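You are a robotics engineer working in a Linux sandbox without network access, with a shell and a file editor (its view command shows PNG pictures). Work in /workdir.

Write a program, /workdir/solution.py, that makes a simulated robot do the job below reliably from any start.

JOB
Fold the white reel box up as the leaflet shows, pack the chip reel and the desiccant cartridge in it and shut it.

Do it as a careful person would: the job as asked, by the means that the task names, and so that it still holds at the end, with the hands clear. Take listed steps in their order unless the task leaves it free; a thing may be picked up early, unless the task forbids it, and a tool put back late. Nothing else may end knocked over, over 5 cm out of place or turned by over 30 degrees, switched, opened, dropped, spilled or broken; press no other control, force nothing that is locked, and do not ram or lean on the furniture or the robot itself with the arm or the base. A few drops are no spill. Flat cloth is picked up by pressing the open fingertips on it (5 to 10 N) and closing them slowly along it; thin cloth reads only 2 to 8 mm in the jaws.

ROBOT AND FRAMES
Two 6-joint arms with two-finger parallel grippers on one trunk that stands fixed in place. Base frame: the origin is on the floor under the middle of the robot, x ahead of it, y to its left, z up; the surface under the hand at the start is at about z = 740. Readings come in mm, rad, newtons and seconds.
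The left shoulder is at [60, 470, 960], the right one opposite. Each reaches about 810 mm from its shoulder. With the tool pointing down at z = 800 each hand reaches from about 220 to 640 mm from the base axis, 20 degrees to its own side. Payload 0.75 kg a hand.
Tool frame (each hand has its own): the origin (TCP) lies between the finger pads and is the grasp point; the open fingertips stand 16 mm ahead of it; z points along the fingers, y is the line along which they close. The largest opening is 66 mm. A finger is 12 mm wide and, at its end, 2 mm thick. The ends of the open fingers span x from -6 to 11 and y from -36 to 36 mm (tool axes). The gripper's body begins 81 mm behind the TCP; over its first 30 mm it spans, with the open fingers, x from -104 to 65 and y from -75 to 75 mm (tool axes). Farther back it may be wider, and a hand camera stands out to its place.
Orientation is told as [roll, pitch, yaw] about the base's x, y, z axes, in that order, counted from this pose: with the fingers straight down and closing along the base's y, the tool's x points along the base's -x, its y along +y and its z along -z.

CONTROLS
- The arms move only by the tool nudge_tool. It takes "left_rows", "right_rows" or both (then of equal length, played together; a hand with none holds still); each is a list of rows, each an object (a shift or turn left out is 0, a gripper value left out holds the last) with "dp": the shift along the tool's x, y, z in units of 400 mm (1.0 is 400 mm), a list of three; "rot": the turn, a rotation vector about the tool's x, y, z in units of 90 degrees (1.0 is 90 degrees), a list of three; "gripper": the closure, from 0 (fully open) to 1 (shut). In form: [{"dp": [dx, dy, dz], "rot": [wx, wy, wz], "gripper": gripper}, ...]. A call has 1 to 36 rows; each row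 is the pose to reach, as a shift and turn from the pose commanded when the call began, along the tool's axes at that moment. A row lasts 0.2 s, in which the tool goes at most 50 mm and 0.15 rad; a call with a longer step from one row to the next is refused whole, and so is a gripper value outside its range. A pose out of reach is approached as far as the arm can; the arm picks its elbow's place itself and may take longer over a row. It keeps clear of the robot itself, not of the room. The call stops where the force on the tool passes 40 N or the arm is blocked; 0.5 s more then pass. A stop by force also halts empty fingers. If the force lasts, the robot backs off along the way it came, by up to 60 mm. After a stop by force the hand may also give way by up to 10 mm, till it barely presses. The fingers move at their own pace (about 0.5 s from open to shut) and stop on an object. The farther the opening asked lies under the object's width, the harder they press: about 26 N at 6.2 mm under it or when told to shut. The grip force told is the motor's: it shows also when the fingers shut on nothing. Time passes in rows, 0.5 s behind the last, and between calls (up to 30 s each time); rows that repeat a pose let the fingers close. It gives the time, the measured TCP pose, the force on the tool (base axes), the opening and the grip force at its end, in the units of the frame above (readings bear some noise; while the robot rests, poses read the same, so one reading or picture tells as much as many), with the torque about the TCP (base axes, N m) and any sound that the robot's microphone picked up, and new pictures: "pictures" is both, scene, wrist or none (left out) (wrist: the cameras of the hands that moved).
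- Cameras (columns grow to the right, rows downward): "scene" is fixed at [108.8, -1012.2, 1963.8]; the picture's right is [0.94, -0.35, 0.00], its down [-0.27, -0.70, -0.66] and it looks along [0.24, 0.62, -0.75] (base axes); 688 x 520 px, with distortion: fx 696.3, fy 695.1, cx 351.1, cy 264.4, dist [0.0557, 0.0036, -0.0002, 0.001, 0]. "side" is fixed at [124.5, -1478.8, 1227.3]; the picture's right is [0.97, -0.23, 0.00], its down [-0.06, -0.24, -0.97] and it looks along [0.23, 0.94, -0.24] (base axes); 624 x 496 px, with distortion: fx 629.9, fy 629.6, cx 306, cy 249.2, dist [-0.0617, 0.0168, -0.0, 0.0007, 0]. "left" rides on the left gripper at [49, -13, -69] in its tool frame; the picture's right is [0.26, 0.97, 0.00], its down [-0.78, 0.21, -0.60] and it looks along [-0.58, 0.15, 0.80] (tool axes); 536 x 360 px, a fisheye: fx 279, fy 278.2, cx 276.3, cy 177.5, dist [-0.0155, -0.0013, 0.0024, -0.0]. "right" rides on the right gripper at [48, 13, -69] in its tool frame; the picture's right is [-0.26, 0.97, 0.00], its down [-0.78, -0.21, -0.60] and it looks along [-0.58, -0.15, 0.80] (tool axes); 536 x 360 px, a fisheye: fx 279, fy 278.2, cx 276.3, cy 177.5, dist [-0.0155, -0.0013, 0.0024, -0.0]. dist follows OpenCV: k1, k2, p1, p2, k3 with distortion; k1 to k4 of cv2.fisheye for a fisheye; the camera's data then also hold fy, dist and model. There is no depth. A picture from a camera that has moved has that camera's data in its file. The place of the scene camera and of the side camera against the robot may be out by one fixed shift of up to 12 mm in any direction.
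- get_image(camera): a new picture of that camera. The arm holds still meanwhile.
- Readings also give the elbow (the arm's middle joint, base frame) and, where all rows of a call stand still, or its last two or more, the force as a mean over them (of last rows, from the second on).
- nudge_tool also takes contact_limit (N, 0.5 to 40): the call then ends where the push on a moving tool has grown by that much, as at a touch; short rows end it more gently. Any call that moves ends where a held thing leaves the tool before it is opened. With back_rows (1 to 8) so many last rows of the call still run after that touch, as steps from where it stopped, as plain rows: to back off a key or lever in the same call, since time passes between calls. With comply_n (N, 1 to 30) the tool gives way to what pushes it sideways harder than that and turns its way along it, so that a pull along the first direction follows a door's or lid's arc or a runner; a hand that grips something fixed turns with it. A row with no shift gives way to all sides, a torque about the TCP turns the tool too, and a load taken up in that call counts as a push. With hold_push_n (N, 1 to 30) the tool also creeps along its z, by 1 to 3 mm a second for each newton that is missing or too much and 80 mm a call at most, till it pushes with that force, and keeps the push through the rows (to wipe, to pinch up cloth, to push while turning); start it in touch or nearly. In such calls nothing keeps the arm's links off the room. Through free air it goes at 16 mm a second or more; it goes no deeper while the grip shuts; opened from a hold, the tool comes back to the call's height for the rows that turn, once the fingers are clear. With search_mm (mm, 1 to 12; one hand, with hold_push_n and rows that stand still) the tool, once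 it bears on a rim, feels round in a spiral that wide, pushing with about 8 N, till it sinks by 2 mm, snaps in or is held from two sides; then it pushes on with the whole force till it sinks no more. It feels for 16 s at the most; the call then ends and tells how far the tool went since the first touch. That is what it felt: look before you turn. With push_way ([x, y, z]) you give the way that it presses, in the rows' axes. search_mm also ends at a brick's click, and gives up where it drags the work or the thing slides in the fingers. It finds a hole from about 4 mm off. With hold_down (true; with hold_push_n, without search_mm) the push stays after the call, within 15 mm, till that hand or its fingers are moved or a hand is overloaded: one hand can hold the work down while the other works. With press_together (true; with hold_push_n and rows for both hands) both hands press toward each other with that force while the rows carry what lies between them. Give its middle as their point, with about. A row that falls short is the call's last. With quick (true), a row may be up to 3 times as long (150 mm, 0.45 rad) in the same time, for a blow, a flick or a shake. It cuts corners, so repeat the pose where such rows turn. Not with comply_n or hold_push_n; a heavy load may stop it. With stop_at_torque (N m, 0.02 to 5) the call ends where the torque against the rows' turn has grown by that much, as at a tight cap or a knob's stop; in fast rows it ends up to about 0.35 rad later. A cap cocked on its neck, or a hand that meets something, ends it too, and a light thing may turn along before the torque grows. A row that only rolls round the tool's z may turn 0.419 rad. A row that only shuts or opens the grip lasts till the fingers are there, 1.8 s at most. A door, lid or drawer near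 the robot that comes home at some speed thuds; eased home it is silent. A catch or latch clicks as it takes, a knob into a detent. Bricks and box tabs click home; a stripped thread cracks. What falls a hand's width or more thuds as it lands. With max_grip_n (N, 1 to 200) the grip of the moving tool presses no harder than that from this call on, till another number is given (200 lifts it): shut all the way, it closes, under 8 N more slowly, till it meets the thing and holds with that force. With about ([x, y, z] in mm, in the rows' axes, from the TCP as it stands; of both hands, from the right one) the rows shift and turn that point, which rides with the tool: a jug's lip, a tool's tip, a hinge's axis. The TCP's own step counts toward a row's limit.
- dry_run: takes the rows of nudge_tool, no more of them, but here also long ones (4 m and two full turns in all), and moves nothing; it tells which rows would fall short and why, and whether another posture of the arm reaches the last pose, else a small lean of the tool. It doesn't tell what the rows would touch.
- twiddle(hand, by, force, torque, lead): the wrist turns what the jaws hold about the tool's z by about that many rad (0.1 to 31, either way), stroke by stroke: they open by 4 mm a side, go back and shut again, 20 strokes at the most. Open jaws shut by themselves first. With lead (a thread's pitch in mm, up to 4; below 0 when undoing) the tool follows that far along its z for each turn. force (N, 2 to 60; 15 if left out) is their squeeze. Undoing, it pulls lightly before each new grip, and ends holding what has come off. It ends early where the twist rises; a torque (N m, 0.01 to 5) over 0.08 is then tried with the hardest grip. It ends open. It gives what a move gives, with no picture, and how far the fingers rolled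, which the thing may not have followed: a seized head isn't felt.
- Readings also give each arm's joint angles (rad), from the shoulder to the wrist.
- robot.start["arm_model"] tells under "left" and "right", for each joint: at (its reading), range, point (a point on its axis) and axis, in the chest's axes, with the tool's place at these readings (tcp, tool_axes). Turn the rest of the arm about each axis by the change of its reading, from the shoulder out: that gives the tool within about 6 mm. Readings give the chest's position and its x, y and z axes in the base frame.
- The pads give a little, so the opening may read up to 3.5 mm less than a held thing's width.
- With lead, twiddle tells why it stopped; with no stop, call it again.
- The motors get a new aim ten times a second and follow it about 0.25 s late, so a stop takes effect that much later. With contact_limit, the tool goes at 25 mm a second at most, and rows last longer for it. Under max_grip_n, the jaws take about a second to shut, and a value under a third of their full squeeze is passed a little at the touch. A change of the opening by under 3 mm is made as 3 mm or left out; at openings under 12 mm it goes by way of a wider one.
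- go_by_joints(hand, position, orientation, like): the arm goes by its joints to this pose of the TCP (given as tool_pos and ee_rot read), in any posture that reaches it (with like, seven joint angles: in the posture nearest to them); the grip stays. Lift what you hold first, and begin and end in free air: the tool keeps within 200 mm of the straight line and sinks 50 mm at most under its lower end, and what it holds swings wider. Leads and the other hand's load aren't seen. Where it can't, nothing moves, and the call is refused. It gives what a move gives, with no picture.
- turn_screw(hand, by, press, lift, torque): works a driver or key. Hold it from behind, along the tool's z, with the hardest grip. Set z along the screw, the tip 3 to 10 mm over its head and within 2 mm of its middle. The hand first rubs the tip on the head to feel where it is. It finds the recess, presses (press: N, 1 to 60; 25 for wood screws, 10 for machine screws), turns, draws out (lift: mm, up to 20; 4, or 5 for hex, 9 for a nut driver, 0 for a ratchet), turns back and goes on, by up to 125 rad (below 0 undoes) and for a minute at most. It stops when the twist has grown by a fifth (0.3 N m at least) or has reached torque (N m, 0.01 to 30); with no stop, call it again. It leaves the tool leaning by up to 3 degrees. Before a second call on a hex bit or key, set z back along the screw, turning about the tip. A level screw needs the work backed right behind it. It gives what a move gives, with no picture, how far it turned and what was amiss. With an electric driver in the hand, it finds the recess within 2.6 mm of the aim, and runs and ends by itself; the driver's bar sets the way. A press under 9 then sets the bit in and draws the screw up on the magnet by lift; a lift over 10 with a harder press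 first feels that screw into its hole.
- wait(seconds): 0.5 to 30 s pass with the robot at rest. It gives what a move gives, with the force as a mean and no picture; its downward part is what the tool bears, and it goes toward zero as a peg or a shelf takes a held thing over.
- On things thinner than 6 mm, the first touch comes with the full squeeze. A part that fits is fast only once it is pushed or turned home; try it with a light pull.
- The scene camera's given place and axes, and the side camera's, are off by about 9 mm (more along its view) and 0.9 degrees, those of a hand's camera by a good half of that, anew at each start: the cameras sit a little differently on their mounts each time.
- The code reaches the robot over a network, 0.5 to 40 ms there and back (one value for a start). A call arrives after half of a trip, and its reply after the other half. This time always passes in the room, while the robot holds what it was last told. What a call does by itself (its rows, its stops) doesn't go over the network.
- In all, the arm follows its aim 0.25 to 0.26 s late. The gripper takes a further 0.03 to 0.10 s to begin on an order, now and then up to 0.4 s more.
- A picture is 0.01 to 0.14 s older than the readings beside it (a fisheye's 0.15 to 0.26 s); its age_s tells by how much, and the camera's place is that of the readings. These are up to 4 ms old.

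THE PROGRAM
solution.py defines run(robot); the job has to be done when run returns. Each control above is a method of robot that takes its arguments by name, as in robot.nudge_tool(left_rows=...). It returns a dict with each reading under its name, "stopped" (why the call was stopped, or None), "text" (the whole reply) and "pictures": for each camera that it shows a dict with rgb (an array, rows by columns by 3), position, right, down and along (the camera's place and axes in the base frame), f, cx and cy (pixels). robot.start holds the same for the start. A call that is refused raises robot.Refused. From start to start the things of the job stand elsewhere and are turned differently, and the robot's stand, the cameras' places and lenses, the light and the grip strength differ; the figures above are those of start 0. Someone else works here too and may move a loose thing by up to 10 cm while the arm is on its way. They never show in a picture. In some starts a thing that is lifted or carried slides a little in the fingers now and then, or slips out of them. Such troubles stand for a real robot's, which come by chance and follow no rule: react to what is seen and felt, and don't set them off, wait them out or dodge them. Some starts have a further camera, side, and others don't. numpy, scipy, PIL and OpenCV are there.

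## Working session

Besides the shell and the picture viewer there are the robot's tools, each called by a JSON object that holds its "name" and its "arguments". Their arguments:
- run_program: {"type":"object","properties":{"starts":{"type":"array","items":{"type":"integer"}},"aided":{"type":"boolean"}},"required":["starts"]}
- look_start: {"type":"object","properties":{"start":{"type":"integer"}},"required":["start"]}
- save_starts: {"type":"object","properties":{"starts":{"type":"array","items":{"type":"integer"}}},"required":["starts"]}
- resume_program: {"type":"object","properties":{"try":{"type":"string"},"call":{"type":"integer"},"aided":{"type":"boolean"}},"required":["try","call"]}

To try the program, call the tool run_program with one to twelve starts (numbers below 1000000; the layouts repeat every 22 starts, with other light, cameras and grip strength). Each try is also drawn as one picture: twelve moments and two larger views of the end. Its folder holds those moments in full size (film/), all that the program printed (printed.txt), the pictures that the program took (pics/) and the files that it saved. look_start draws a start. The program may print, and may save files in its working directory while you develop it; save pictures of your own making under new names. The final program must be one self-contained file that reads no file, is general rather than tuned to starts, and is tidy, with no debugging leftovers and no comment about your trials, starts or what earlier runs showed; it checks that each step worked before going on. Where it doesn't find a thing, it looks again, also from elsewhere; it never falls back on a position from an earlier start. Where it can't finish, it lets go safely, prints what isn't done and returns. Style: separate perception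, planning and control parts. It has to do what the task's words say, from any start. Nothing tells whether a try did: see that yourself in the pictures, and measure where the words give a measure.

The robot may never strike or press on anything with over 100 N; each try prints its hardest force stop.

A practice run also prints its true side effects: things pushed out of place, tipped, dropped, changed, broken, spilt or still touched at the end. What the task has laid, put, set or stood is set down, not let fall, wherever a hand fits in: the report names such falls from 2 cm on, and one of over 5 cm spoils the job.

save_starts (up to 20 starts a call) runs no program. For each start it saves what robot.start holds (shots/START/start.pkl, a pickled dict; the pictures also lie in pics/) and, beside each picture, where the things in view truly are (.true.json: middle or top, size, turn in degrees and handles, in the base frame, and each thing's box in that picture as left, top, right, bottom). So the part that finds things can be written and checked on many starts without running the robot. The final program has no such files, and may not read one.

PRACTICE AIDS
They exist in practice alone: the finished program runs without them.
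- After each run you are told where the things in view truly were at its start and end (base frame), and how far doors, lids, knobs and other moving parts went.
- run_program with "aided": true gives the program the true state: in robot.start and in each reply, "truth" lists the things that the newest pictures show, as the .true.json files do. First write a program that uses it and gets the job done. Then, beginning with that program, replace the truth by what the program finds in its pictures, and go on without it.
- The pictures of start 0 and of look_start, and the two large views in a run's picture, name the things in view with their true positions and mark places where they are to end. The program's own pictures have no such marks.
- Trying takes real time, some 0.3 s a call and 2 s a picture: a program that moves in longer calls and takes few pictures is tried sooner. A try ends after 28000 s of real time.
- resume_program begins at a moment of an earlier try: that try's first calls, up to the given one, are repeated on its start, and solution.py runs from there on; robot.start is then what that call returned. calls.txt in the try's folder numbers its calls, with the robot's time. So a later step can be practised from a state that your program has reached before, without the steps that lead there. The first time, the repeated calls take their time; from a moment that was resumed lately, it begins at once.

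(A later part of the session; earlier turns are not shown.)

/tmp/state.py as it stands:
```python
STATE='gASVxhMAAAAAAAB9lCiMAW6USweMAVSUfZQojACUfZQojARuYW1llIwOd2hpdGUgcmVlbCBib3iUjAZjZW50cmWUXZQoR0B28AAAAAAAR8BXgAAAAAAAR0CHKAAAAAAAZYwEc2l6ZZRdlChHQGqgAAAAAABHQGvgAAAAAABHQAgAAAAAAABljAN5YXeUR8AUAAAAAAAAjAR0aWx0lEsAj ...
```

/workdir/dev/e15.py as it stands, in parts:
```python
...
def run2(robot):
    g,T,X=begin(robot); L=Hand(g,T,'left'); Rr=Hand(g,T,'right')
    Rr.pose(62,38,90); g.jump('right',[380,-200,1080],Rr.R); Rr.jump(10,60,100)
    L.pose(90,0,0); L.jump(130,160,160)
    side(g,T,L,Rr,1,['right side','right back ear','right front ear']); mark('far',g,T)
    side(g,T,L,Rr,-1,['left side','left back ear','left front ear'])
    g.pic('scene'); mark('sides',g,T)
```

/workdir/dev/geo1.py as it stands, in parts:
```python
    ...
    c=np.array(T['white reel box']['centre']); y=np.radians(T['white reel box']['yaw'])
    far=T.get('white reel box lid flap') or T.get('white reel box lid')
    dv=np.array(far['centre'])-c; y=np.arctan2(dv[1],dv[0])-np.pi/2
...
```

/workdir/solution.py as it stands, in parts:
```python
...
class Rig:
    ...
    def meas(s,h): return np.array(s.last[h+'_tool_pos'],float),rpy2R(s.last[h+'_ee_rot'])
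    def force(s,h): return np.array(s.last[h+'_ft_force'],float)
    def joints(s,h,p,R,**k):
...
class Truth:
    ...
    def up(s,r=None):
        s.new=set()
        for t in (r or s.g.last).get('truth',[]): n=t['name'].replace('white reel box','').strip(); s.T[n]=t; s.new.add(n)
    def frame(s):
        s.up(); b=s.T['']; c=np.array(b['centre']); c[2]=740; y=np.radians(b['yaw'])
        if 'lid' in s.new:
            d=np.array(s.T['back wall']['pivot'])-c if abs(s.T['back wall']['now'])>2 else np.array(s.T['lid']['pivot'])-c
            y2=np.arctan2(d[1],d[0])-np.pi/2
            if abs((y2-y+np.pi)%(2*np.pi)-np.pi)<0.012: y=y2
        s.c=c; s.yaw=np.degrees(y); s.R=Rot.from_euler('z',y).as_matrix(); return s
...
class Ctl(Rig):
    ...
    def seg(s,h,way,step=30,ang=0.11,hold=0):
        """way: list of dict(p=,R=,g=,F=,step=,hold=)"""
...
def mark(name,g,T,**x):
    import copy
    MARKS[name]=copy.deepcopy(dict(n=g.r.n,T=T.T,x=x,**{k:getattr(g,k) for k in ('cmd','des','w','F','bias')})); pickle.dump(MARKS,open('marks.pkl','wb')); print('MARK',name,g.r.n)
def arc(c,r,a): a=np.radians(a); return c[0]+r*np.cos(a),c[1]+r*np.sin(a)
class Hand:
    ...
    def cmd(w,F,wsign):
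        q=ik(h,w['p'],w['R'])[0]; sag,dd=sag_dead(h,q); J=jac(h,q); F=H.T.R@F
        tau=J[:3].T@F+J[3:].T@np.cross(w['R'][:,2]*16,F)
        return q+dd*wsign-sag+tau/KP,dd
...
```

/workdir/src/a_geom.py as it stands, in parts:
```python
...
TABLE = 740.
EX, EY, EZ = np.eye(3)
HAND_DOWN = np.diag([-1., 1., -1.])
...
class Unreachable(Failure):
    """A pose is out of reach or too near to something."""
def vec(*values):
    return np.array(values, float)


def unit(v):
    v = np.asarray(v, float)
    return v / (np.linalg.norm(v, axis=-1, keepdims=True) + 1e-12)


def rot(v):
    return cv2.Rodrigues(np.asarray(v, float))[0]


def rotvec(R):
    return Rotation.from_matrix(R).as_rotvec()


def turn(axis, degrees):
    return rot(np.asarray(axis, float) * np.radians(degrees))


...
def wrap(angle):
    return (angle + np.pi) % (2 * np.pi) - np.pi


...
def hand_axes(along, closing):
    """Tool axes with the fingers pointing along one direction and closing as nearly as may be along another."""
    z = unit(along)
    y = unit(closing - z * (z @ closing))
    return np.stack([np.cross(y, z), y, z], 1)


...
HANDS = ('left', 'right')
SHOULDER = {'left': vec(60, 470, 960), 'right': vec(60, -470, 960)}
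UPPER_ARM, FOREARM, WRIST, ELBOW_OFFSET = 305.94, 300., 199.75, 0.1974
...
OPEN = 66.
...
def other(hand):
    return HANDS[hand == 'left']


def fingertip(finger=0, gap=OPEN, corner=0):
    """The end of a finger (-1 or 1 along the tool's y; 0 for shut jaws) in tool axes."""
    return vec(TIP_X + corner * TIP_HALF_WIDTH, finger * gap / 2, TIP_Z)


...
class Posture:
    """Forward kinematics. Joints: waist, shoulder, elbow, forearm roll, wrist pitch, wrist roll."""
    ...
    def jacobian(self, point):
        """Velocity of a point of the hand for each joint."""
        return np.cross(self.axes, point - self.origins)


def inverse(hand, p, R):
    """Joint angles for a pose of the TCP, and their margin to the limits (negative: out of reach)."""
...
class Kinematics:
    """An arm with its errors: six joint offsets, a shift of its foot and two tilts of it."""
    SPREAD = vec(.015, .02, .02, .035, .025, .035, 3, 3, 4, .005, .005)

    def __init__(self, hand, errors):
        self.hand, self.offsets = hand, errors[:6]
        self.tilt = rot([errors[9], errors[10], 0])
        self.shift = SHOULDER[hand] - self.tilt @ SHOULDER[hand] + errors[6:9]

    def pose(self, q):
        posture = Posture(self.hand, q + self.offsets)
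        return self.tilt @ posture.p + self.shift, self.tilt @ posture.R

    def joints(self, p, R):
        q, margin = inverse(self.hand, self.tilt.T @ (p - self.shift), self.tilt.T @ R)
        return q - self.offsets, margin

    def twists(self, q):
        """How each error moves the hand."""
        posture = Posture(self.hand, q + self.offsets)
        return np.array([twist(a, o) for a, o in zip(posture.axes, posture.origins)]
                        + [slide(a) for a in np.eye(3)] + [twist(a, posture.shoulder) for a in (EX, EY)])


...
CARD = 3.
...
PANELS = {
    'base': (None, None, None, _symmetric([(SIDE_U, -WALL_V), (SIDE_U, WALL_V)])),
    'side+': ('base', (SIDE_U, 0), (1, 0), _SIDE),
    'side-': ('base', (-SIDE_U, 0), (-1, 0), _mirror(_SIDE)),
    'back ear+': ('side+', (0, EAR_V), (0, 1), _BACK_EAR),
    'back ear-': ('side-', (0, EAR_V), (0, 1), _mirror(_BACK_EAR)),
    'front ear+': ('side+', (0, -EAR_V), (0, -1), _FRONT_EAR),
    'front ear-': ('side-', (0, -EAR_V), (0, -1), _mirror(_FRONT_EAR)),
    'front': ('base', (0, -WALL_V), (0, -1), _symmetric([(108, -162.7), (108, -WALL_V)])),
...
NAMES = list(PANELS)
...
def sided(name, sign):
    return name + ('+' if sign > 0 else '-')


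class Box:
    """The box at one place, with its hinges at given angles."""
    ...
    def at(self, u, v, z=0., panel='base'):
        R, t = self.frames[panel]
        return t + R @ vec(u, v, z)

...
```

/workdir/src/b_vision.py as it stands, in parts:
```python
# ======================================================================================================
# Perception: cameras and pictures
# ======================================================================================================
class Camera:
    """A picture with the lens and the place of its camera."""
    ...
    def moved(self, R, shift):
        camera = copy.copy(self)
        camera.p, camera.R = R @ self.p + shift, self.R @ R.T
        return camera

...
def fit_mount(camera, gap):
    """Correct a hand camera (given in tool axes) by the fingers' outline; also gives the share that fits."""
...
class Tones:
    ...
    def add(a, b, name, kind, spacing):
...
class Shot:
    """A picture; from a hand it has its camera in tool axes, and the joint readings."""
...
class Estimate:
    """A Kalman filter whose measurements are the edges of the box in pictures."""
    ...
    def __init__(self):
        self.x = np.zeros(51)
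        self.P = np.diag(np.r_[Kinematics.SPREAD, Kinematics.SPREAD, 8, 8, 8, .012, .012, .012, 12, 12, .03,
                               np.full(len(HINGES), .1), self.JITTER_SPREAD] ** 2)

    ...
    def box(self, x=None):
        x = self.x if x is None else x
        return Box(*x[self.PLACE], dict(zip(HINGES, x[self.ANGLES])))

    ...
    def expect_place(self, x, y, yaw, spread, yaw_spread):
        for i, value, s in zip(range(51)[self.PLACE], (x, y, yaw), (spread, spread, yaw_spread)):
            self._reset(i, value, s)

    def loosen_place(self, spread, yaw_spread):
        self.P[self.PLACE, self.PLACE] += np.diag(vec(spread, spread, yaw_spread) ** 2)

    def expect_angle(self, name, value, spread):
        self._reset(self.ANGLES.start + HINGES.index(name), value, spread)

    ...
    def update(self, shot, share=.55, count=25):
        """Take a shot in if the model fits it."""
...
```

```bash
cd /workdir/src && python3 - <<'E'
s=open('b_vision.py').read()
s=s.replace("""        self.x = np.zeros(51)
""","""        self.x = np.r_[Kinematics.USUAL, Kinematics.USUAL, np.zeros(29)]
""")
open('b_vision.py','w').write(s)
s=open('a_geom.py').read()
s=s.replace("""    SPREAD = vec(.015, .02, .02, .035, .025, .035, 3, 3, 4, .005, .005)
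""","""    USUAL = vec(0, 0, 0, 0, 0, 0, 0, 0, 4.5, 0, 0)
    SPREAD = vec(.015, .02, .02, .035, .025, .035, 3, 3, 3, .005, .005)
""")
open('a_geom.py','w').write(s)
E
cat > e_plan.py <<'E'
# ======================================================================================================
# Planning: paths of a hand and the room around it
# ======================================================================================================

@dataclass(frozen=True)
class Aim:
    """Where a point of the hand (tip, in tool axes) is to be, how the hand stands, and how hard it pushes."""
    point: np.ndarray
    R: np.ndarray
    tip: np.ndarray = field(default_factory=fingertip)
    gap: float = OPEN
    force: np.ndarray = field(default_factory=lambda: np.zeros(3))
    pace: float = 30.
    hold: int = 0

    @property
    def tcp(self):
        return self.point - self.R @ self.tip

    def but(self, **changes):
        return replace(self, **{'hold': 0, **changes})

    def shifted(self, shift, **changes):
        return self.but(point=self.point + shift, **changes)

    def by(self, tip):
        """The same pose, told by another point of the hand."""
        return self.but(point=self.tcp + self.R @ tip, tip=tip)

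    def free(self):
        return self.but(force=np.zeros(3), pace=30.)


def rows_between(start, aims, turn_pace=.11):
    """One aim for each row on the way through the given aims."""
    rows = []
    for end in aims:
        spin = rotvec(start.R.T @ end.R)
        count = int(np.ceil(max(1, np.linalg.norm(end.point - start.point) / end.pace, np.linalg.norm(spin) / turn_pace,
                                np.linalg.norm(end.force - start.force) / 4) - 1e-6))
        for share in np.arange(1, count + 1) / count:
            mix = {key: getattr(start, key) * (1 - share) + getattr(end, key) * share for key in ('point', 'tip', 'force')}
            rows.append(Aim(R=start.R @ rot(spin * share), gap=end.gap, **mix))
        rows += rows[-1:] * end.hold
        start = end
    return rows


def attitude(heading, lean, roll=0.):
    """Fingers leaning from straight down toward a heading; at no roll the jaws close level, the camera underneath."""
    return turn(EZ, heading) @ turn(EY, -lean) @ HAND_DOWN @ turn(EZ, roll)


@dataclass
class Block:
    centre: np.ndarray
    R: np.ndarray
    half: np.ndarray

    def distance(self, points):
        beyond = abs((points - self.centre) @ self.R) - self.half
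        return np.linalg.norm(np.maximum(beyond, 0), axis=-1) + np.minimum(beyond.max(-1), 0)


def panel_blocks(box):
    blocks = []
    for name in NAMES:
        low, high = np.min(PANELS[name][3], 0), np.max(PANELS[name][3], 0)
        blocks.append(Block(box.at(*(low + high) / 2, CARD / 2, name), box.frames[name][0], vec(*(high - low) / 2, CARD / 2)))
    return blocks


PLATFORM = Block(vec(-135, 0, 808), np.eye(3), vec(300, 900, 27))
MAST = Block(vec(-60, 0, 1200), np.eye(3), vec(60, 60, 400))

# Balls that cover a hand, in tool axes: x, y, z, radius. Those of the fingers count y from the pad.
FINGER_BALLS = np.array([(3.5, 2, 11, 5), (3, 5, 1, 8), (2, 9, -12, 12), (0, 13, -30, 17), (-3, 17, -52, 24), (-3, 18, -74, 26)], float)
BODY_BALLS = np.array([(0, -56, -98, 22), (0, 56, -98, 22), (0, -22, -102, 28), (0, 22, -102, 28), (49, 0, -76, 25),
                       (-80, 0, -112, 32), (-48, 0, -126, 28), (0, 0, -135, 40), (0, 0, -170, 36), (0, 0, -200, 36)], float)
FINGERS = 2 * len(FINGER_BALLS)


def arm_balls(hand, q, gap):
    """Centres and radii of balls that cover an arm, fingers first."""
    posture = Posture(hand, q)
    finger = FINGER_BALLS + vec(0, gap / 2, 0, 0)
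    balls = np.vstack([finger, finger * vec(1, -1, 1, 1), BODY_BALLS])
    links = np.vstack([np.linspace(posture.wrist, posture.elbow, 8)[1:], np.linspace(posture.elbow, posture.shoulder, 6)[1:-1]])
    return np.vstack([posture.p + balls[:, :3] @ posture.R.T, links]), np.r_[balls[:, 3], np.full(len(links), 38.)]


class Room:
    """What one arm has to keep clear of."""

    def __init__(self, hand, kinematics, blocks, work=(), other_arm=None):
        self.hand, self.kinematics, self.other_arm = hand, kinematics, other_arm
        self.blocks, self.work = [PLATFORM, MAST, *blocks], list(work)

    def balls(self, q, gap):
        centres, radii = arm_balls(self.hand, q + self.kinematics.offsets, gap)
        return centres @ self.kinematics.tilt.T + self.kinematics.shift, radii

    def clearance(self, q, gap, touching=False):
        """The least distance to anything; touching fingers may meet the table and the work."""
        centres, radii = self.balls(q, gap)
        near = np.min([centres[:, 2] - TABLE] + [block.distance(centres) for block in self.work], 0)
        if touching:
            near[:FINGERS] = np.inf
        near = np.min([near] + [block.distance(centres) for block in self.blocks], 0)
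        if self.other_arm:
            others, other_radii = self.other_arm
            near = np.minimum(near, (np.linalg.norm(centres[:, None] - others, axis=2) - other_radii).min(1))
        return (near - radii).min()

    def ease(self, aims, touching=True):
        """How comfortably the arm follows these aims: at least 0 where it can, 1 where there is room to spare."""
        least, last = np.inf, None
        for aim in aims:
            q, margin = self.kinematics.joints(aim.tcp, aim.R)
            if margin < 0 or last is not None and abs(q - last).max() > 1.2:
                return min(margin, -.01) - 1
            least, last = min(least, (margin - .02) / .35, (self.clearance(q, aim.gap, touching) - 6) / 35), q
        return least

    def _passes(self, postures, gap, spare):
        """Whether the way keeps its distance; near its ends it need keep no more than they do."""
        tips = np.array([Posture(self.hand, q).p for q in postures])
        gone = np.r_[0, np.cumsum(np.linalg.norm(np.diff(tips, axis=0), axis=1))]
        first, last = (self.clearance(postures[i], gap) - 3 for i in (0, -1))
        needed = np.minimum(spare, np.minimum(first + .25 * gone, last + .25 * (gone[-1] - gone)))
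        order = np.argsort(abs(np.arange(len(postures)) - len(postures) / 2))
        return all(self.clearance(postures[i], gap) >= needed[i] for i in order)

    def _steps(self, corners):
        postures = [corners[0]]
        for a, b in zip(corners, corners[1:]):
            fine = [Posture(self.hand, q) for q in np.linspace(a, b, 7)]
            length = max(max(np.linalg.norm(s.p - t.p) / 38, np.linalg.norm(rotvec(s.R.T @ t.R)) / .125) for s, t in zip(fine, fine[1:]))
            postures += list(np.linspace(a, b, int(np.ceil(6 * length)) + 1)[1:])
        return postures

    def _raised(self, q, height):
        """A posture with the hand higher, drawn in as far as the arm needs."""
        p, R = self.kinematics.pose(q)
        inward = unit((SHOULDER[self.hand] - p) * vec(1, 1, 0))
        for share in (0, .3, .6, 1):
            raised, margin = self.kinematics.joints(p + height * (EZ + share * inward), R)
            if margin > 0 and abs(raised - q).max() < 1.5:
                return raised
        return q

    def way(self, start, goal, gap, spare=25.):
        """Joint angles, row by row, on a clear way between two postures."""
        ways = [[start, goal]]
        for height in (40, 80, 130, 190, 260):
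            ways += [[start, self._raised((start + goal) / 2, height), goal],
                     [start, self._raised(start, height), self._raised(goal, height), goal]]
        rng = np.random.default_rng(0)
        for _ in range(60):
            a, b = self._raised(start, rng.uniform(30, 200)), self._raised(goal, rng.uniform(30, 200))
            middle = (a + b) / 2 + rng.normal(size=6) * vec(.3, .3, .25, .3, .3, .6)
            if inverse(self.hand, Posture(self.hand, middle).p, Posture(self.hand, middle).R)[1] > 0 and middle[4] > 0:
                ways.append([start, a, middle, b, goal])
        for room in (spare, spare / 2):
            for corners in ways:
                postures = self._steps(corners)
                if self._passes(postures, gap, room):
                    return postures[1:]
        raise Unreachable(f'no clear way for the {self.hand} hand')


E
cat > f_control.py <<'E'
# ======================================================================================================
# Control: soft joints with friction, driven through nudge_tool
# ======================================================================================================

STIFFNESS = vec(95, 265, 227, 35, 37, 20) * 1000


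def sag_and_slack(q):
    """How far gravity and friction keep each joint from its command."""
    upper, fore = np.sin(q[1] + ELBOW_OFFSET), np.sin(q[1] + q[2])
    return (vec(0, .017 * upper + .006 * fore, .007 * fore, 0, .001, 0),
            vec(.0022, .0075 + .0105 * max(upper, 0), .0068, .001, .0038, .0005))


class Stopped(Failure):
    """The robot ended a move early."""


class Arm:
    """What one arm was last told, and which way the friction in each of its joints stands."""

    def __init__(self, hand):
        self.hand, self.gap, self.rub = hand, OPEN, np.zeros(6)
        self.aim = self.q = self.command = None

    def lead(self, q, force=np.zeros(3), tip=np.zeros(3)):
        """The joint command that brings the arm to q and lets it push there."""
        posture, (sag, slack) = Posture(self.hand, q), sag_and_slack(q)
        self.rub, self.q = np.clip(self.rub + (q - self.q) / .002, -1, 1), q
        return q - sag + slack * self.rub + posture.jacobian(posture.p + posture.R @ tip) @ force / STIFFNESS


class Rig:
    """Moves the hands to poses in the frame of the estimate, and takes pictures."""

    def __init__(self, robot, estimate):
        self.robot, self.estimate, self.reading = robot, estimate, robot.start
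        self.arms, self.mounts = {hand: Arm(hand) for hand in HANDS}, {}
        for hand in HANDS:
            self._resume(hand)

    def read_pose(self, hand, reading=None):
        reading = reading or self.reading
        return vec(*reading[hand + '_tool_pos']), Rotation.from_euler('xyz', reading[hand + '_ee_rot']).as_matrix() @ HAND_DOWN

    def joints(self, hand):
        return inverse(hand, *self.read_pose(hand))[0]

    def width(self, hand):
        return self.reading[hand + '_gripper_width']

    def aim(self, hand):
        return self.arms[hand].aim

    def actual(self, hand):
        """The last aim, moved to where the hand has got to."""
        aim, (p, R) = self.aim(hand), self.estimate.kinematics(hand).pose(self.joints(hand))
        return aim.but(point=p + R @ aim.tip, R=R)

    def _resume(self, hand):
        """Take the present pose as the commanded one, as the robot does after a stop."""
        arm = self.arms[hand]
        arm.q = arm.command = self.joints(hand)
        arm.aim = Aim(*self.estimate.kinematics(hand).pose(arm.q), np.zeros(3), arm.gap).by(arm.aim.tip if arm.aim else fingertip())

    def synchronise(self, hand, rise=0.):
        """Command a pose outright, so that later rows count from a known one."""
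        arm, (p, R) = self.arms[hand], self.read_pose(hand)
        arm.q = self.joints(hand)
        arm.command = arm.lead(inverse(hand, p + rise * EZ, R)[0])
        goal = Posture(hand, arm.command)
        self.reading = self.robot.go_by_joints(hand=hand, position=goal.p.tolist(),
                                               orientation=Rotation.from_matrix(goal.R @ HAND_DOWN).as_euler('xyz').tolist())
        arm.aim = Aim(*self.estimate.kinematics(hand).pose(arm.q), np.zeros(3), arm.gap).by(arm.aim.tip)

    def move(self, hand, *aims, **options):
        self.move_both({hand: aims}, **options)

    def move_both(self, paths, **options):
        commands = {}
        for hand, aims in paths.items():
            arm, kinematics, rows = self.arms[hand], self.estimate.kinematics(hand), rows_between(self.aim(hand), aims)
            solved = [kinematics.joints(row.tcp, row.R) for row in rows]
            if min(margin for _, margin in solved) < -.03 or abs(np.diff([arm.q] + [q for q, _ in solved], axis=0)).max() > 1.2:
                raise Unreachable(f'the {hand} hand cannot reach')
            commands[hand] = [(q, row) for (q, _), row in zip(solved, rows)]
        for hand, aims in paths.items():
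            arm = self.arms[hand]
            commands[hand] = [(arm.lead(q, row.force, row.tip), row.gap) for q, row in commands[hand]]
            arm.aim = aims[-1].but()
        self._play(commands, options)

    def travel(self, hand, postures, goal):
        """Follow joint angles through free air to an aim."""
        arm = self.arms[hand]
        commands = [(arm.lead(q), goal.gap) for q in postures + postures[-1:] * goal.hold]
        arm.aim = goal.free()
        if commands:
            self._play({hand: commands}, {})

    def _play(self, commands, options):
        count = max(len(rows) for rows in commands.values())
        steps = {hand: [] for hand in commands}
        last = {hand: self.arms[hand].command for hand in commands}
        for i in range(count):
            wanted = {hand: rows[min(i, len(rows) - 1)] for hand, rows in commands.items()}
            ends = [(Posture(hand, last[hand]), Posture(hand, q)) for hand, (q, _) in wanted.items()]
            parts = 1 + int(max(max(np.linalg.norm(a.p - b.p) / 46, np.linalg.norm(rotvec(a.R.T @ b.R)) / .14) for a, b in ends))
            for hand, (q, gap) in wanted.items():
                steps[hand] += [(between, gap) for between in np.linspace(last[hand], q, parts + 1)[1:]]
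                last[hand] = q
        for first in range(0, len(steps[hand]), 36):
            rows = {hand + '_rows': self._rows(self.arms[hand], part[first:first + 36]) for hand, part in steps.items()}
            self.reading = self.robot.nudge_tool(**rows, **options)
            if self.reading['stopped']:
                for hand in HANDS:
                    self._resume(hand)
                raise Stopped(self.reading['stopped'])

    @staticmethod
    def _rows(arm, steps):
        origin, rows = Posture(arm.hand, arm.command), []
        for q, gap in steps:
            posture = Posture(arm.hand, q)
            rows.append({'dp': ((posture.p - origin.p) @ origin.R / 400).tolist(),
                         'rot': (rotvec(origin.R.T @ posture.R) / (np.pi / 2)).tolist()})
            if abs(gap - arm.gap) >= 3 or gap != arm.gap and gap in (0, OPEN):
                rows[-1]['gripper'], arm.gap = float(np.clip(1 - gap / OPEN, 0, 1)), gap
            arm.command = q
        return rows

    def shot(self, source, reading=None):
        """A new picture (or that of a reading) for the estimate."""
        if reading is None:
            reading = self.robot.get_image(camera=source)
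        camera = Camera(reading['pictures'][source])
        if source not in HANDS:
            return Shot(source, camera)
        p, R = self.read_pose(source)
        mount, share = self.mounts.get(source, (None, 0))
        if share < .93 and self.width(source) > OPEN - 1:
            fitted = fit_mount(camera.moved(R.T, -R.T @ p), self.width(source))
            mount, share = self.mounts[source] = fitted if fitted[1] >= share else (mount, share)
        camera.p, camera.R = mount.p, mount.R
        return Shot(source, camera, self.joints(source))


E
cat > ../dev/shim.py <<'E'
import pickle, base64, traceback
np.set_printoptions(suppress=True, precision=1, linewidth=200)
class Count:
    def __init__(s,robot,n=0): s._r=robot; s.n=n; s.start=robot.start; s.Refused=robot.Refused; s.T={}; s.new=set(); s.note(robot.start)
    def note(s,r):
        s.new=set()
        for t in r.get('truth',[]): n=t['name'].replace('white reel box','').strip(); s.T[n]=t; s.new.add(n)
        return r
    def __getattr__(s,k):
        f=getattr(s._r,k)
        def call(**a):
            s.n+=1; return s.note(f(**a))
        return call
TN={'side+':'right side','side-':'left side','back ear+':'right back ear','back ear-':'left back ear','front ear+':'right front ear','front ear-':'left front ear','front':'front wall','top':'wall top','inner':'inner wall','back':'back wall','lid':'lid','wing+':'right lid wing','wing-':'left lid wing','flap':'lid flap'}
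DEV=dict(marks={},shots=[],log=[])
def true_box():
    r=DEV['robot']; b=r.T['']; c=vec(*b['centre']); y=np.radians(b['yaw'])
    if 'lid' in r.new and 'back wall' in r.T:
        d=vec(*r.T['back wall' if abs(r.T['back wall']['now'])>2 else 'lid']['pivot'])-c; y2=np.arctan2(d[1],d[0])-np.pi/2
        if abs(wrap(y2-y))<0.012: y=y+wrap(y2-y)/2
    return Box(c[0],c[1],y,{k:r.T[v]['now'] for k,v in TN.items() if v in r.T})
def say(*names):
    r=DEV['robot']; b=r.T.get('')
    if b is None: return ''
    return '[%d %d y%d%s '%(*b['centre'][:2],b['yaw'],' TILT%s z%d'%(b['tilt'],b['centre'][2]) if b['tilt'] else '')+' '.join('%s=%s%s'%(n,r.T[TN[n]]['now'] if TN[n] in r.T else '','' if TN[n] in r.new else '?') for n in names)+']'
def mark(name,job):
    r=job.rig.robot; job.rig.robot=None; reading=job.rig.reading; job.rig.reading={k:v for k,v in reading.items() if k not in('pictures','text','truth')}
    for m,_ in job.rig.mounts.values(): m.rgb=None
    DEV['marks'][name]=dict(n=r.n,T=dict(r.T),job=freeze(job)); job.rig.robot=r; job.rig.reading=reading
    pickle.dump(DEV['marks'],open('marks.pkl','wb')); print('MARK',name,r.n,'t',reading['clock'])
def freeze(o):
    if type(o).__name__ in globals() and hasattr(o,'__dict__') and type(o) is globals()[type(o).__name__]: return ('@obj',type(o).__name__,id(o),freeze(o.__dict__))
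    if isinstance(o,dict): return {k:freeze(v) for k,v in o.items()}
    if isinstance(o,(list,tuple)): return type(o)(freeze(v) for v in o)
    return o.copy() if isinstance(o,np.ndarray) else o
def thaw(o,memo):
    if isinstance(o,tuple) and len(o)==4 and isinstance(o[0],str) and o[0]=='@obj':
        if o[2] not in memo: memo[o[2]]=object.__new__(globals()[o[1]]); memo[o[2]].__dict__.update(thaw(o[3],memo))
        return memo[o[2]]
    if isinstance(o,dict): return {k:thaw(v,memo) for k,v in o.items()}
    if isinstance(o,(list,tuple)): return type(o)(thaw(v,memo) for v in o)
    return o
_play0=Rig._play
def _play(s,commands,options):
    _play0(s,commands,options)
    for h in commands:
        a=s.arms[h]; DEV['log'].append(dict(h=h,cmd=a.command.copy(),q=a.q.copy(),rub=a.rub.copy(),meas=s.joints(h),force=a.aim.force,z=a.aim.point[2],F=s.reading[h+'_ft_force'],n=s.robot.n))
Rig._play=_play
_shot0=Rig.shot
def _shot(s,source,reading=None):
    sh=_shot0(s,source,reading); r=s.robot; cam=dict(sh.camera.__dict__); cam['rgb']=cv2.imencode('.png',cam['rgb'])[1]
    tb=true_box() if '' in r.T else None
    DEV['shots'].append(dict(n=r.n,source=source,cam=cam,q=sh.q,x=s.estimate.x.copy(),P=s.estimate.P.copy(),T={k:v for k,v in r.T.items()},new=set(r.new),true=tb and (tb.origin,tb.yaw,tb.angles))); return sh
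Rig.shot=_shot
def run(robot):
    st=pickle.loads(base64.b64decode(STATE)) if 'STATE' in globals() else None
    r=DEV['robot']=Count(robot,st['n'] if st else 0); job=None
    if st:
        r.T={**st['T'],**r.T}; job=thaw(st['job'],{}); job.rig.robot=r; job.rig.reading=robot.start
    try: trial(r,job)
    except Exception: print(traceback.format_exc()[-900:])
    pickle.dump((DEV['shots'],DEV['log']),open('rec.pkl','wb'))
E
cat > ../dev/mk <<'E'
#!/bin/bash
# usage: mk TRIAL [RUN MARK] : builds solution.py from src + shim + trial
cd /workdir; : > /tmp/state.py
if [ -n "$2" ]; then python3 -c "
import pickle,base64
m=pickle.load(open('runs/$2/marks.pkl','rb'))['$3']; print('STATE=%r'%base64.b64encode(pickle.dumps(m)).decode(),file=open('/tmp/state.py','w')); print('call',m['n'])"; fi
cat src/[a-y]_*.py dev/shim.py /tmp/state.py $(for f in $1; do echo dev/$f.py; done) > solution.py; python3 -m py_compile solution.py
E
chmod +x ../dev/mk; python3 - <<'E'
import pickle
rec,c,yaw=pickle.load(open('/workdir/runs/022_start21/rec.pkl','rb')); print(rec[0]['read'].keys())
E
cat /workdir/runs/022_start21/calls.txt | head -12 | cut -c1-150
```

```text
dict_keys(['stopped', 'clock', 'left_tool_pos', 'left_ee_rot', 'left_ft_force', 'left_moment', 'left_gripper_width', 'left_gripper_force', 'left_joint angles', 'left_elbow', 'right_tool_pos', 'right_ee_rot', 'right_ft_force', 'right_moment', 'right_gripper_width', 'right_gripper_force', 'right_joint angles', 'right_elbow', "left joints allow a turn about the tool's z of", 'chest position', 'chest axes'])
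1 1.1 s go_by_joints
2 2.1 s go_by_joints
3 3.1 s go_by_joints
4 6.2 s go_by_joints
5 7.1 s nudge_tool
6 7.1 s get_image
7 8.1 s nudge_tool
8 9.8 s go_by_joints
9 10.7 s nudge_tool
10 10.8 s get_image
11 12.3 s nudge_tool
12 12.3 s get_image
```

```bash
cd /workdir && cat > src/g_job.py <<'E'
# ======================================================================================================
# Skills that all steps share
# ======================================================================================================

class Worker:
    """Both hands, what is known of the table, and moves that keep clear of it all."""

    def __init__(self, robot):
        self.estimate = Estimate()
        self.rig = Rig(robot, self.estimate)
        self.things = {}

    @property
    def box(self):
        return self.estimate.box()

    def balls(self, hand, aims=None):
        """The space that an arm takes up now, or on its way through some aims."""
        room = Room(hand, self.estimate.kinematics(hand), [])
        if aims is None:
            return room.balls(self.rig.joints(hand), self.rig.aim(hand).gap)
        swept = [room.balls(room.kinematics.joints(aim.tcp, aim.R)[0], aim.gap) for aim in aims]
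        return np.vstack([centres for centres, _ in swept]), np.concatenate([radii for _, radii in swept])

    def room(self, hand, other_arm=None, box=None):
        return Room(hand, self.estimate.kinematics(hand), list(self.things.values()), panel_blocks(box or self.box), other_arm)

    def go(self, hand, aim):
        """Take a clear way through the air."""
        room = self.room(hand, self.balls(other(hand)))
        goal, margin = room.kinematics.joints(aim.tcp, aim.R)
        if margin < -.02:
            raise Unreachable(f'the {hand} hand cannot reach')
        self.rig.travel(hand, room.way(self.rig.arms[hand].q, goal, max(aim.gap, self.rig.aim(hand).gap)), aim)

    def look(self, source):
        return self.estimate.update(self.rig.shot(source))

    def rest_aim(self, hand):
        side = 1 if hand == 'left' else -1
        return Aim(vec(330, side * 330, 1060), attitude(-side * 25, 10))

    def rise(self, hand, height=40.):
        aim = self.rig.aim(hand).free()
        self.rig.move(hand, aim.shifted(height * EZ))

    def pin_aims(self, hand, point, heading, lean, roll, force):
        """Hover, touch and press with both fingertips."""
        R = attitude(heading, lean, roll)
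        touch = Aim(point, R, fingertip(corner=-np.sign(R[2, 0])), gap=OPEN)
        return [touch.shifted(35 * EZ), touch.shifted(6 * EZ), touch.but(force=-force * EZ, pace=4)]

    def choose_pin(self, hand, points, other_arm, force=14.):
        """The most comfortable way to hold the card down at one of some points (the first are liked best)."""
        room, best = self.room(hand, other_arm), (-np.inf, None)
        for rank, point in enumerate(points):
            outward = np.degrees(np.arctan2(*(point - SHOULDER[hand])[1::-1]))
            for swing, lean, roll in ((s, l, r) for s in (0, -30, 30, -60, 60) for l in (20, 30, 40, 48) for r in (0, 180)):
                aims = self.pin_aims(hand, point, outward + swing, lean, roll, force)
                ease = min(room.ease(aims[::2]), 1) - .1 * rank - abs(swing) / 600 - lean / 400
                if ease > best[0]:
                    best = ease, aims
        return best

    def pin(self, hand, aims):
        self.go(hand, aims[0])
        self.rig.move(hand, *aims[1:])


E
cat > dev/pre.py <<'E'
def truth_things(job):
    T=DEV['robot'].T
    if 'chip reel' in T:
        t=T['chip reel']; job.things['reel']=Block(vec(*t['centre'][:2],833),turn(EZ,t['yaw']),vec(92,35,95))
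    job.things['leaflet']=Block(vec(700,0,870),turn(EY,-52),vec(170,260,6))
def truth_angles(job,spread=1.):
    b=true_box()
    for k,v in b.angles.items():
        if TN[k] in DEV['robot'].new: job.estimate.expect_angle(k,v,spread if v else .1)
def setup(robot):
    job=Worker(robot); b=true_box(); job.estimate.expect_place(*b.origin[:2],b.yaw,1,.005); truth_things(job)
    for h in HANDS: job.rig.synchronise(h,20); job.rig.shot(h)
    for h in HANDS: job.go(h,job.rest_aim(h))
    for h,sg in(('left',1),('right',-1)):
        for u,v,z,az,lean,roll in((0,sg*60,150,-sg*50,10,sg*50),(-70,sg*80,80,-sg*90,15,0),(40,sg*80,70,-sg*60,35,90*sg),(-40,sg*40,70,-sg*60,30,-60*sg)):
            try: job.go(h,Aim(job.box.at(u,v,z),attitude(az,lean,roll),hold=1))
            except Failure as e: print(h,e); continue
            f=job.look(h); print(h[0],f and '%.2f'%f.share(),end=' ')
        job.go(h,job.rest_aim(h))
    print('est',job.estimate.x[28:30],np.degrees(job.estimate.x[30:31]),say()); mark('cal',job); return job
E
cat > dev/w1.py <<'E'
def walk_aims(edge,d,flip,heel,lean,rho,psi,P,N,psi0=-8):
    R0=hand_axes(d*np.sin(np.radians(lean))-EZ*np.cos(np.radians(lean)),flip*d); hd=heel*R0[:,0]
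    def R(r,p): return turn(np.cross(hd,d),p)@turn(np.cross(EZ,hd),r)@R0
    toe,hl=fingertip(-flip,corner=-heel),fingertip(-flip,corner=heel); F=N*d-P*EZ
    a2=Aim(edge+EZ*1.2,R(3,psi0),toe,force=F,pace=4); a1=a2.shifted(-6*d,force=-P*EZ); a0=a1.shifted(30*EZ,force=0*F,pace=30,hold=1)
    a3=a2.by(hl).but(R=R(rho,psi0)); a4=a3.by(toe).but(R=R(rho,psi)); a5=a4.by(hl).but(R=R(0,psi*.6))
    a6=Aim(edge+4*d+EZ*6,a5.R,hl,force=5*d,pace=3); a7=a6.but(force=1.5*d); 
    return [a0,a1.shifted(6*EZ,force=0*F,pace=30),a1,a2,a3,a4,a5,a6,a7,a7.shifted(-14*d,force=0*F,pace=8),a0]
def attempt(job,h,s,V,flip,heel,*par):
    n=sided('side',s); mk=lambda: walk_aims(job.box.at(s*158.1,V),job.box.way(-s,0),flip,heel,*par)
    job.go(h,mk()[0]); job.estimate.loosen_place(1,.004); truth_angles(job); f=job.look(h); A=mk(); out=[]
    for seg in(A[1:4],A[4:5],A[5:6],A[6:7],A[7:8],A[8:9],A[9:]):
        job.rig.move(h,*seg); e=job.rig.actual(h).point-seg[-1].point; out.append('%s(%.0f,%.0f)'%(DEV['robot'].T[TN[n]]['now'],e@job.box.way(-s,0),e[2]))
    print(n,par,f and '%.2f'%f.share(),' '.join(out),say())
def trial(robot,job):
    job=job or setup(robot)
    for s,h,V in((1,'right',-70),(-1,'left',70)):
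        best=(-9,)
        for flip in(1,-1):
            for heel in(1,-1):
                A=walk_aims(job.box.at(s*158.1,V),job.box.way(-s,0),flip,heel,15 if s>0 else 25,25,12,6,10); e=job.room(h).ease(rows_between(A[0],A[1:])[::2]); print(flip,heel,round(e,2),end='; ')
                best=max(best,(e,flip,heel,A),key=lambda b:b[0])
        e,flip,heel,A=best; e2,pin=job.choose_pin(other(h),[job.box.at(u,V,CARD) for u in(-s*40,-s*80,0)],job.balls(h,A[::2])); print('pin',e2)
        if e<0 or e2<-.3: continue
        job.pin(other(h),pin); print('pin err',job.rig.actual(other(h)).point-pin[-1].point)
        L=15 if s>0 else 25
        for par in((L,25,12,6,10),(L,25,12,3,7),(L,32,15,6,10),(L+(-5 if s>0 else 10),25,12,6,10),(L,25,12,3,10,-14)):
            try: attempt(job,h,s,V,flip,heel,*par)
            except Failure as ex: print(ex); job.rise(h,30)
        job.rise(other(h)); job.go(h,job.rest_aim(h)); job.go(other(h),job.rest_aim(other(h)))
E
dev/mk "pre w1"; cat > dev/fake.py <<'E'
# a stand-in robot without physics: checks that a trial runs and plans
import sys,pickle,json,numpy as np
src=open('/workdir/solution.py').read(); G={'__name__':'sol'}; import types; m=types.ModuleType('sol'); sys.modules['sol']=m; G=m.__dict__; exec(compile(src,'solution.py','exec'),G)
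from scipy.spatial.transform import Rotation
import os; os.chdir('/tmp')
class Fake:
    Refused=RuntimeError
    def __init__(s,k):
        s.start=pickle.load(open(f'/workdir/shots/{k}/start.pkl','rb')); T={}
        for c in s.start['pictures']:
            for t in json.load(open(f'/workdir/shots/{k}/pics/000_{c}.true.json'))['things']: T[t['name']]=t
        s.start['truth']=list(T.values()); s.r=dict(s.start); s.cmd={h:s.pose(h) for h in('left','right')}
    def pose(s,h): return np.array(s.r[h+'_tool_pos']),Rotation.from_euler('xyz',s.r[h+'_ee_rot']).as_matrix()@G['HAND_DOWN']
    def set(s,h,p,R):
        s.cmd[h]=p,R; a=G['DEV'].get('arms',{}).get(h)
        if a is not None: P=G['Posture'](h,a.q); p,R=P.p,P.R
        s.r[h+'_tool_pos']=p; s.r[h+'_ee_rot']=Rotation.from_matrix(R@G['HAND_DOWN']).as_euler('xyz')
    def go_by_joints(s,hand,position,orientation): s.set(hand,np.array(position),Rotation.from_euler('xyz',orientation).as_matrix()@G['HAND_DOWN']); return dict(s.r)
    def nudge_tool(s,**k):
        for h in('left','right'):
            if h+'_rows' in k:
                r=k[h+'_rows'][-1]; p,R=s.cmd[h]; s.set(h,p+R@r['dp']*400,R@Rotation.from_rotvec(np.array(r['rot'])*np.pi/2).as_matrix()); n=len(k[h+'_rows'])
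                for r in k[h+'_rows']:
                    if 'gripper' in r: s.r[h+'_gripper_width']=66*(1-r['gripper'])
        s.r['clock']=round(s.r['clock']+.2*n+.5,1); return dict(s.r)
    def get_image(s,camera): return dict(s.r)
    def wait(s,seconds): return dict(s.r)
i0=G['Rig']._play
def play(s,c,o): G['DEV']['arms']=s.arms; i0(s,c,o)
G['Rig']._play=play
G['Estimate'].update=lambda s,*a,**k:G['Fit'](np.zeros(99,int),np.ones(99,bool))
sh=G['Rig'].shot; G['Rig'].shot=lambda s,*a,**k:None
G['run'](Fake(int(sys.argv[1])))
E
time python3 dev/fake.py 4 | cut -c1-200
```

```text
l 0.98 l 0.98 l 0.98 l 0.98 r 0.98 r 0.98 r 0.98 right the right hand cannot reach
est [366. -94.] [-5.] [366 -94 y-5 ]
MARK cal 15 t 42.9
1 1 -0.04; 1 -1 -1.29; -1 1 -1.25; -1 -1 -1.13; pin 0.276523464036713
1 1 -1.01; 1 -1 -1.28; -1 1 -1.04; -1 -1 -1.01; pin 0.95
real	0m0.953s
user	0m1.013s
sys	0m0.068s
```

```bash
cd /workdir && python3 - <<'E'
s=open('dev/w1.py').read()
s=s[:s.index('def trial')]+'''def trial(robot,job):
    job=job or setup(robot)
    for s in(1,-1):
        best=(-9,); L=20 if s>0 else 25
        for h,V,flip,heel in((h,V,f,c) for h in HANDS for V in(-80,0,80) for f in(1,-1) for c in(1,-1)):
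            A=walk_aims(job.box.at(s*158.1,V),job.box.way(-s,0),flip,heel,L,25,12,6,10); e=job.room(h).ease(rows_between(A[0],A[1:])[::2])
            if e>0 and job.box.at(s*158.1,V)[0]>280:
                e2,pin=job.choose_pin(other(h),[job.box.at(u,V,CARD) for u in(-s*40,-s*80,0)],job.balls(h,A[::2]))
                best=max(best,(min(e,e2+.3),h,V,flip,heel,pin),key=lambda b:b[0])
        print(s,best[:5])
        if best[0]<0: continue
        e,h,V,flip,heel,pin=best
        job.pin(other(h),pin); print('pin err',job.rig.actual(other(h)).point-pin[-1].point)
        for par in((L,25,12,6,10),(L,25,12,3,7),(L,32,15,6,10),(L+(-8 if s>0 else 10),25,12,6,10),(L,25,12,3,10,-14)):
            try: attempt(job,h,s,V,flip,heel,*par)
            except Failure as ex: print(ex); job.rise(h,30)
        job.rise(other(h)); job.go(h,job.rest_aim(h)); job.go(other(h),job.rest_aim(other(h)))
'''
open('dev/w1.py','w').write(s)
E
dev/mk "pre w1"; for s in 12 18 6 15; do python3 dev/fake.py $s | grep -v ^side | cut -c1-200; done
```

```text
l 0.98 l 0.98 left the left hand cannot reach
l 0.98 r 0.98 r 0.98 r 0.98 r 0.98 est [364.   3.] [20.8] [364 3 y21 ]
MARK cal 13 t 29.7
1 (np.float64(0.5658255201908766), 'left', 80, 1, -1)
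pin err [0. 0. 0.]
-1 (-9,)
l 0.98 l 0.98 l 0.98 l 0.98 r 0.98 r 0.98 r 0.98 r 0.98 est [375. -74.] [15.8] [375 -74 y16 ]
MARK cal 14 t 34.2
1 (-9,)
-1 (-9,)
l 0.98 l 0.98 l 0.98 l 0.98 r 0.98 r 0.98 r 0.98 r 0.98 est [459. -12.] [-5.3] [459 -12 y-5 ]
MARK cal 14 t 32.6
1 (-9,)
-1 (np.float64(0.48443057628286934), 'left', 80, 1, -1)
pin err [-0. -0. -0.]
left the left hand cannot reach
l 0.98 l 0.98 l 0.98 r 0.98 r 0.98 r 0.98 r 0.98 est [472. -77.] [16.] [472 -77 y16 ]
MARK cal 13 t 32.9
1 (-9,)
-1 (np.float64(0.5986014215691953), 'right', 80, -1, -1)
pin err [-0.  0.  0.]
```

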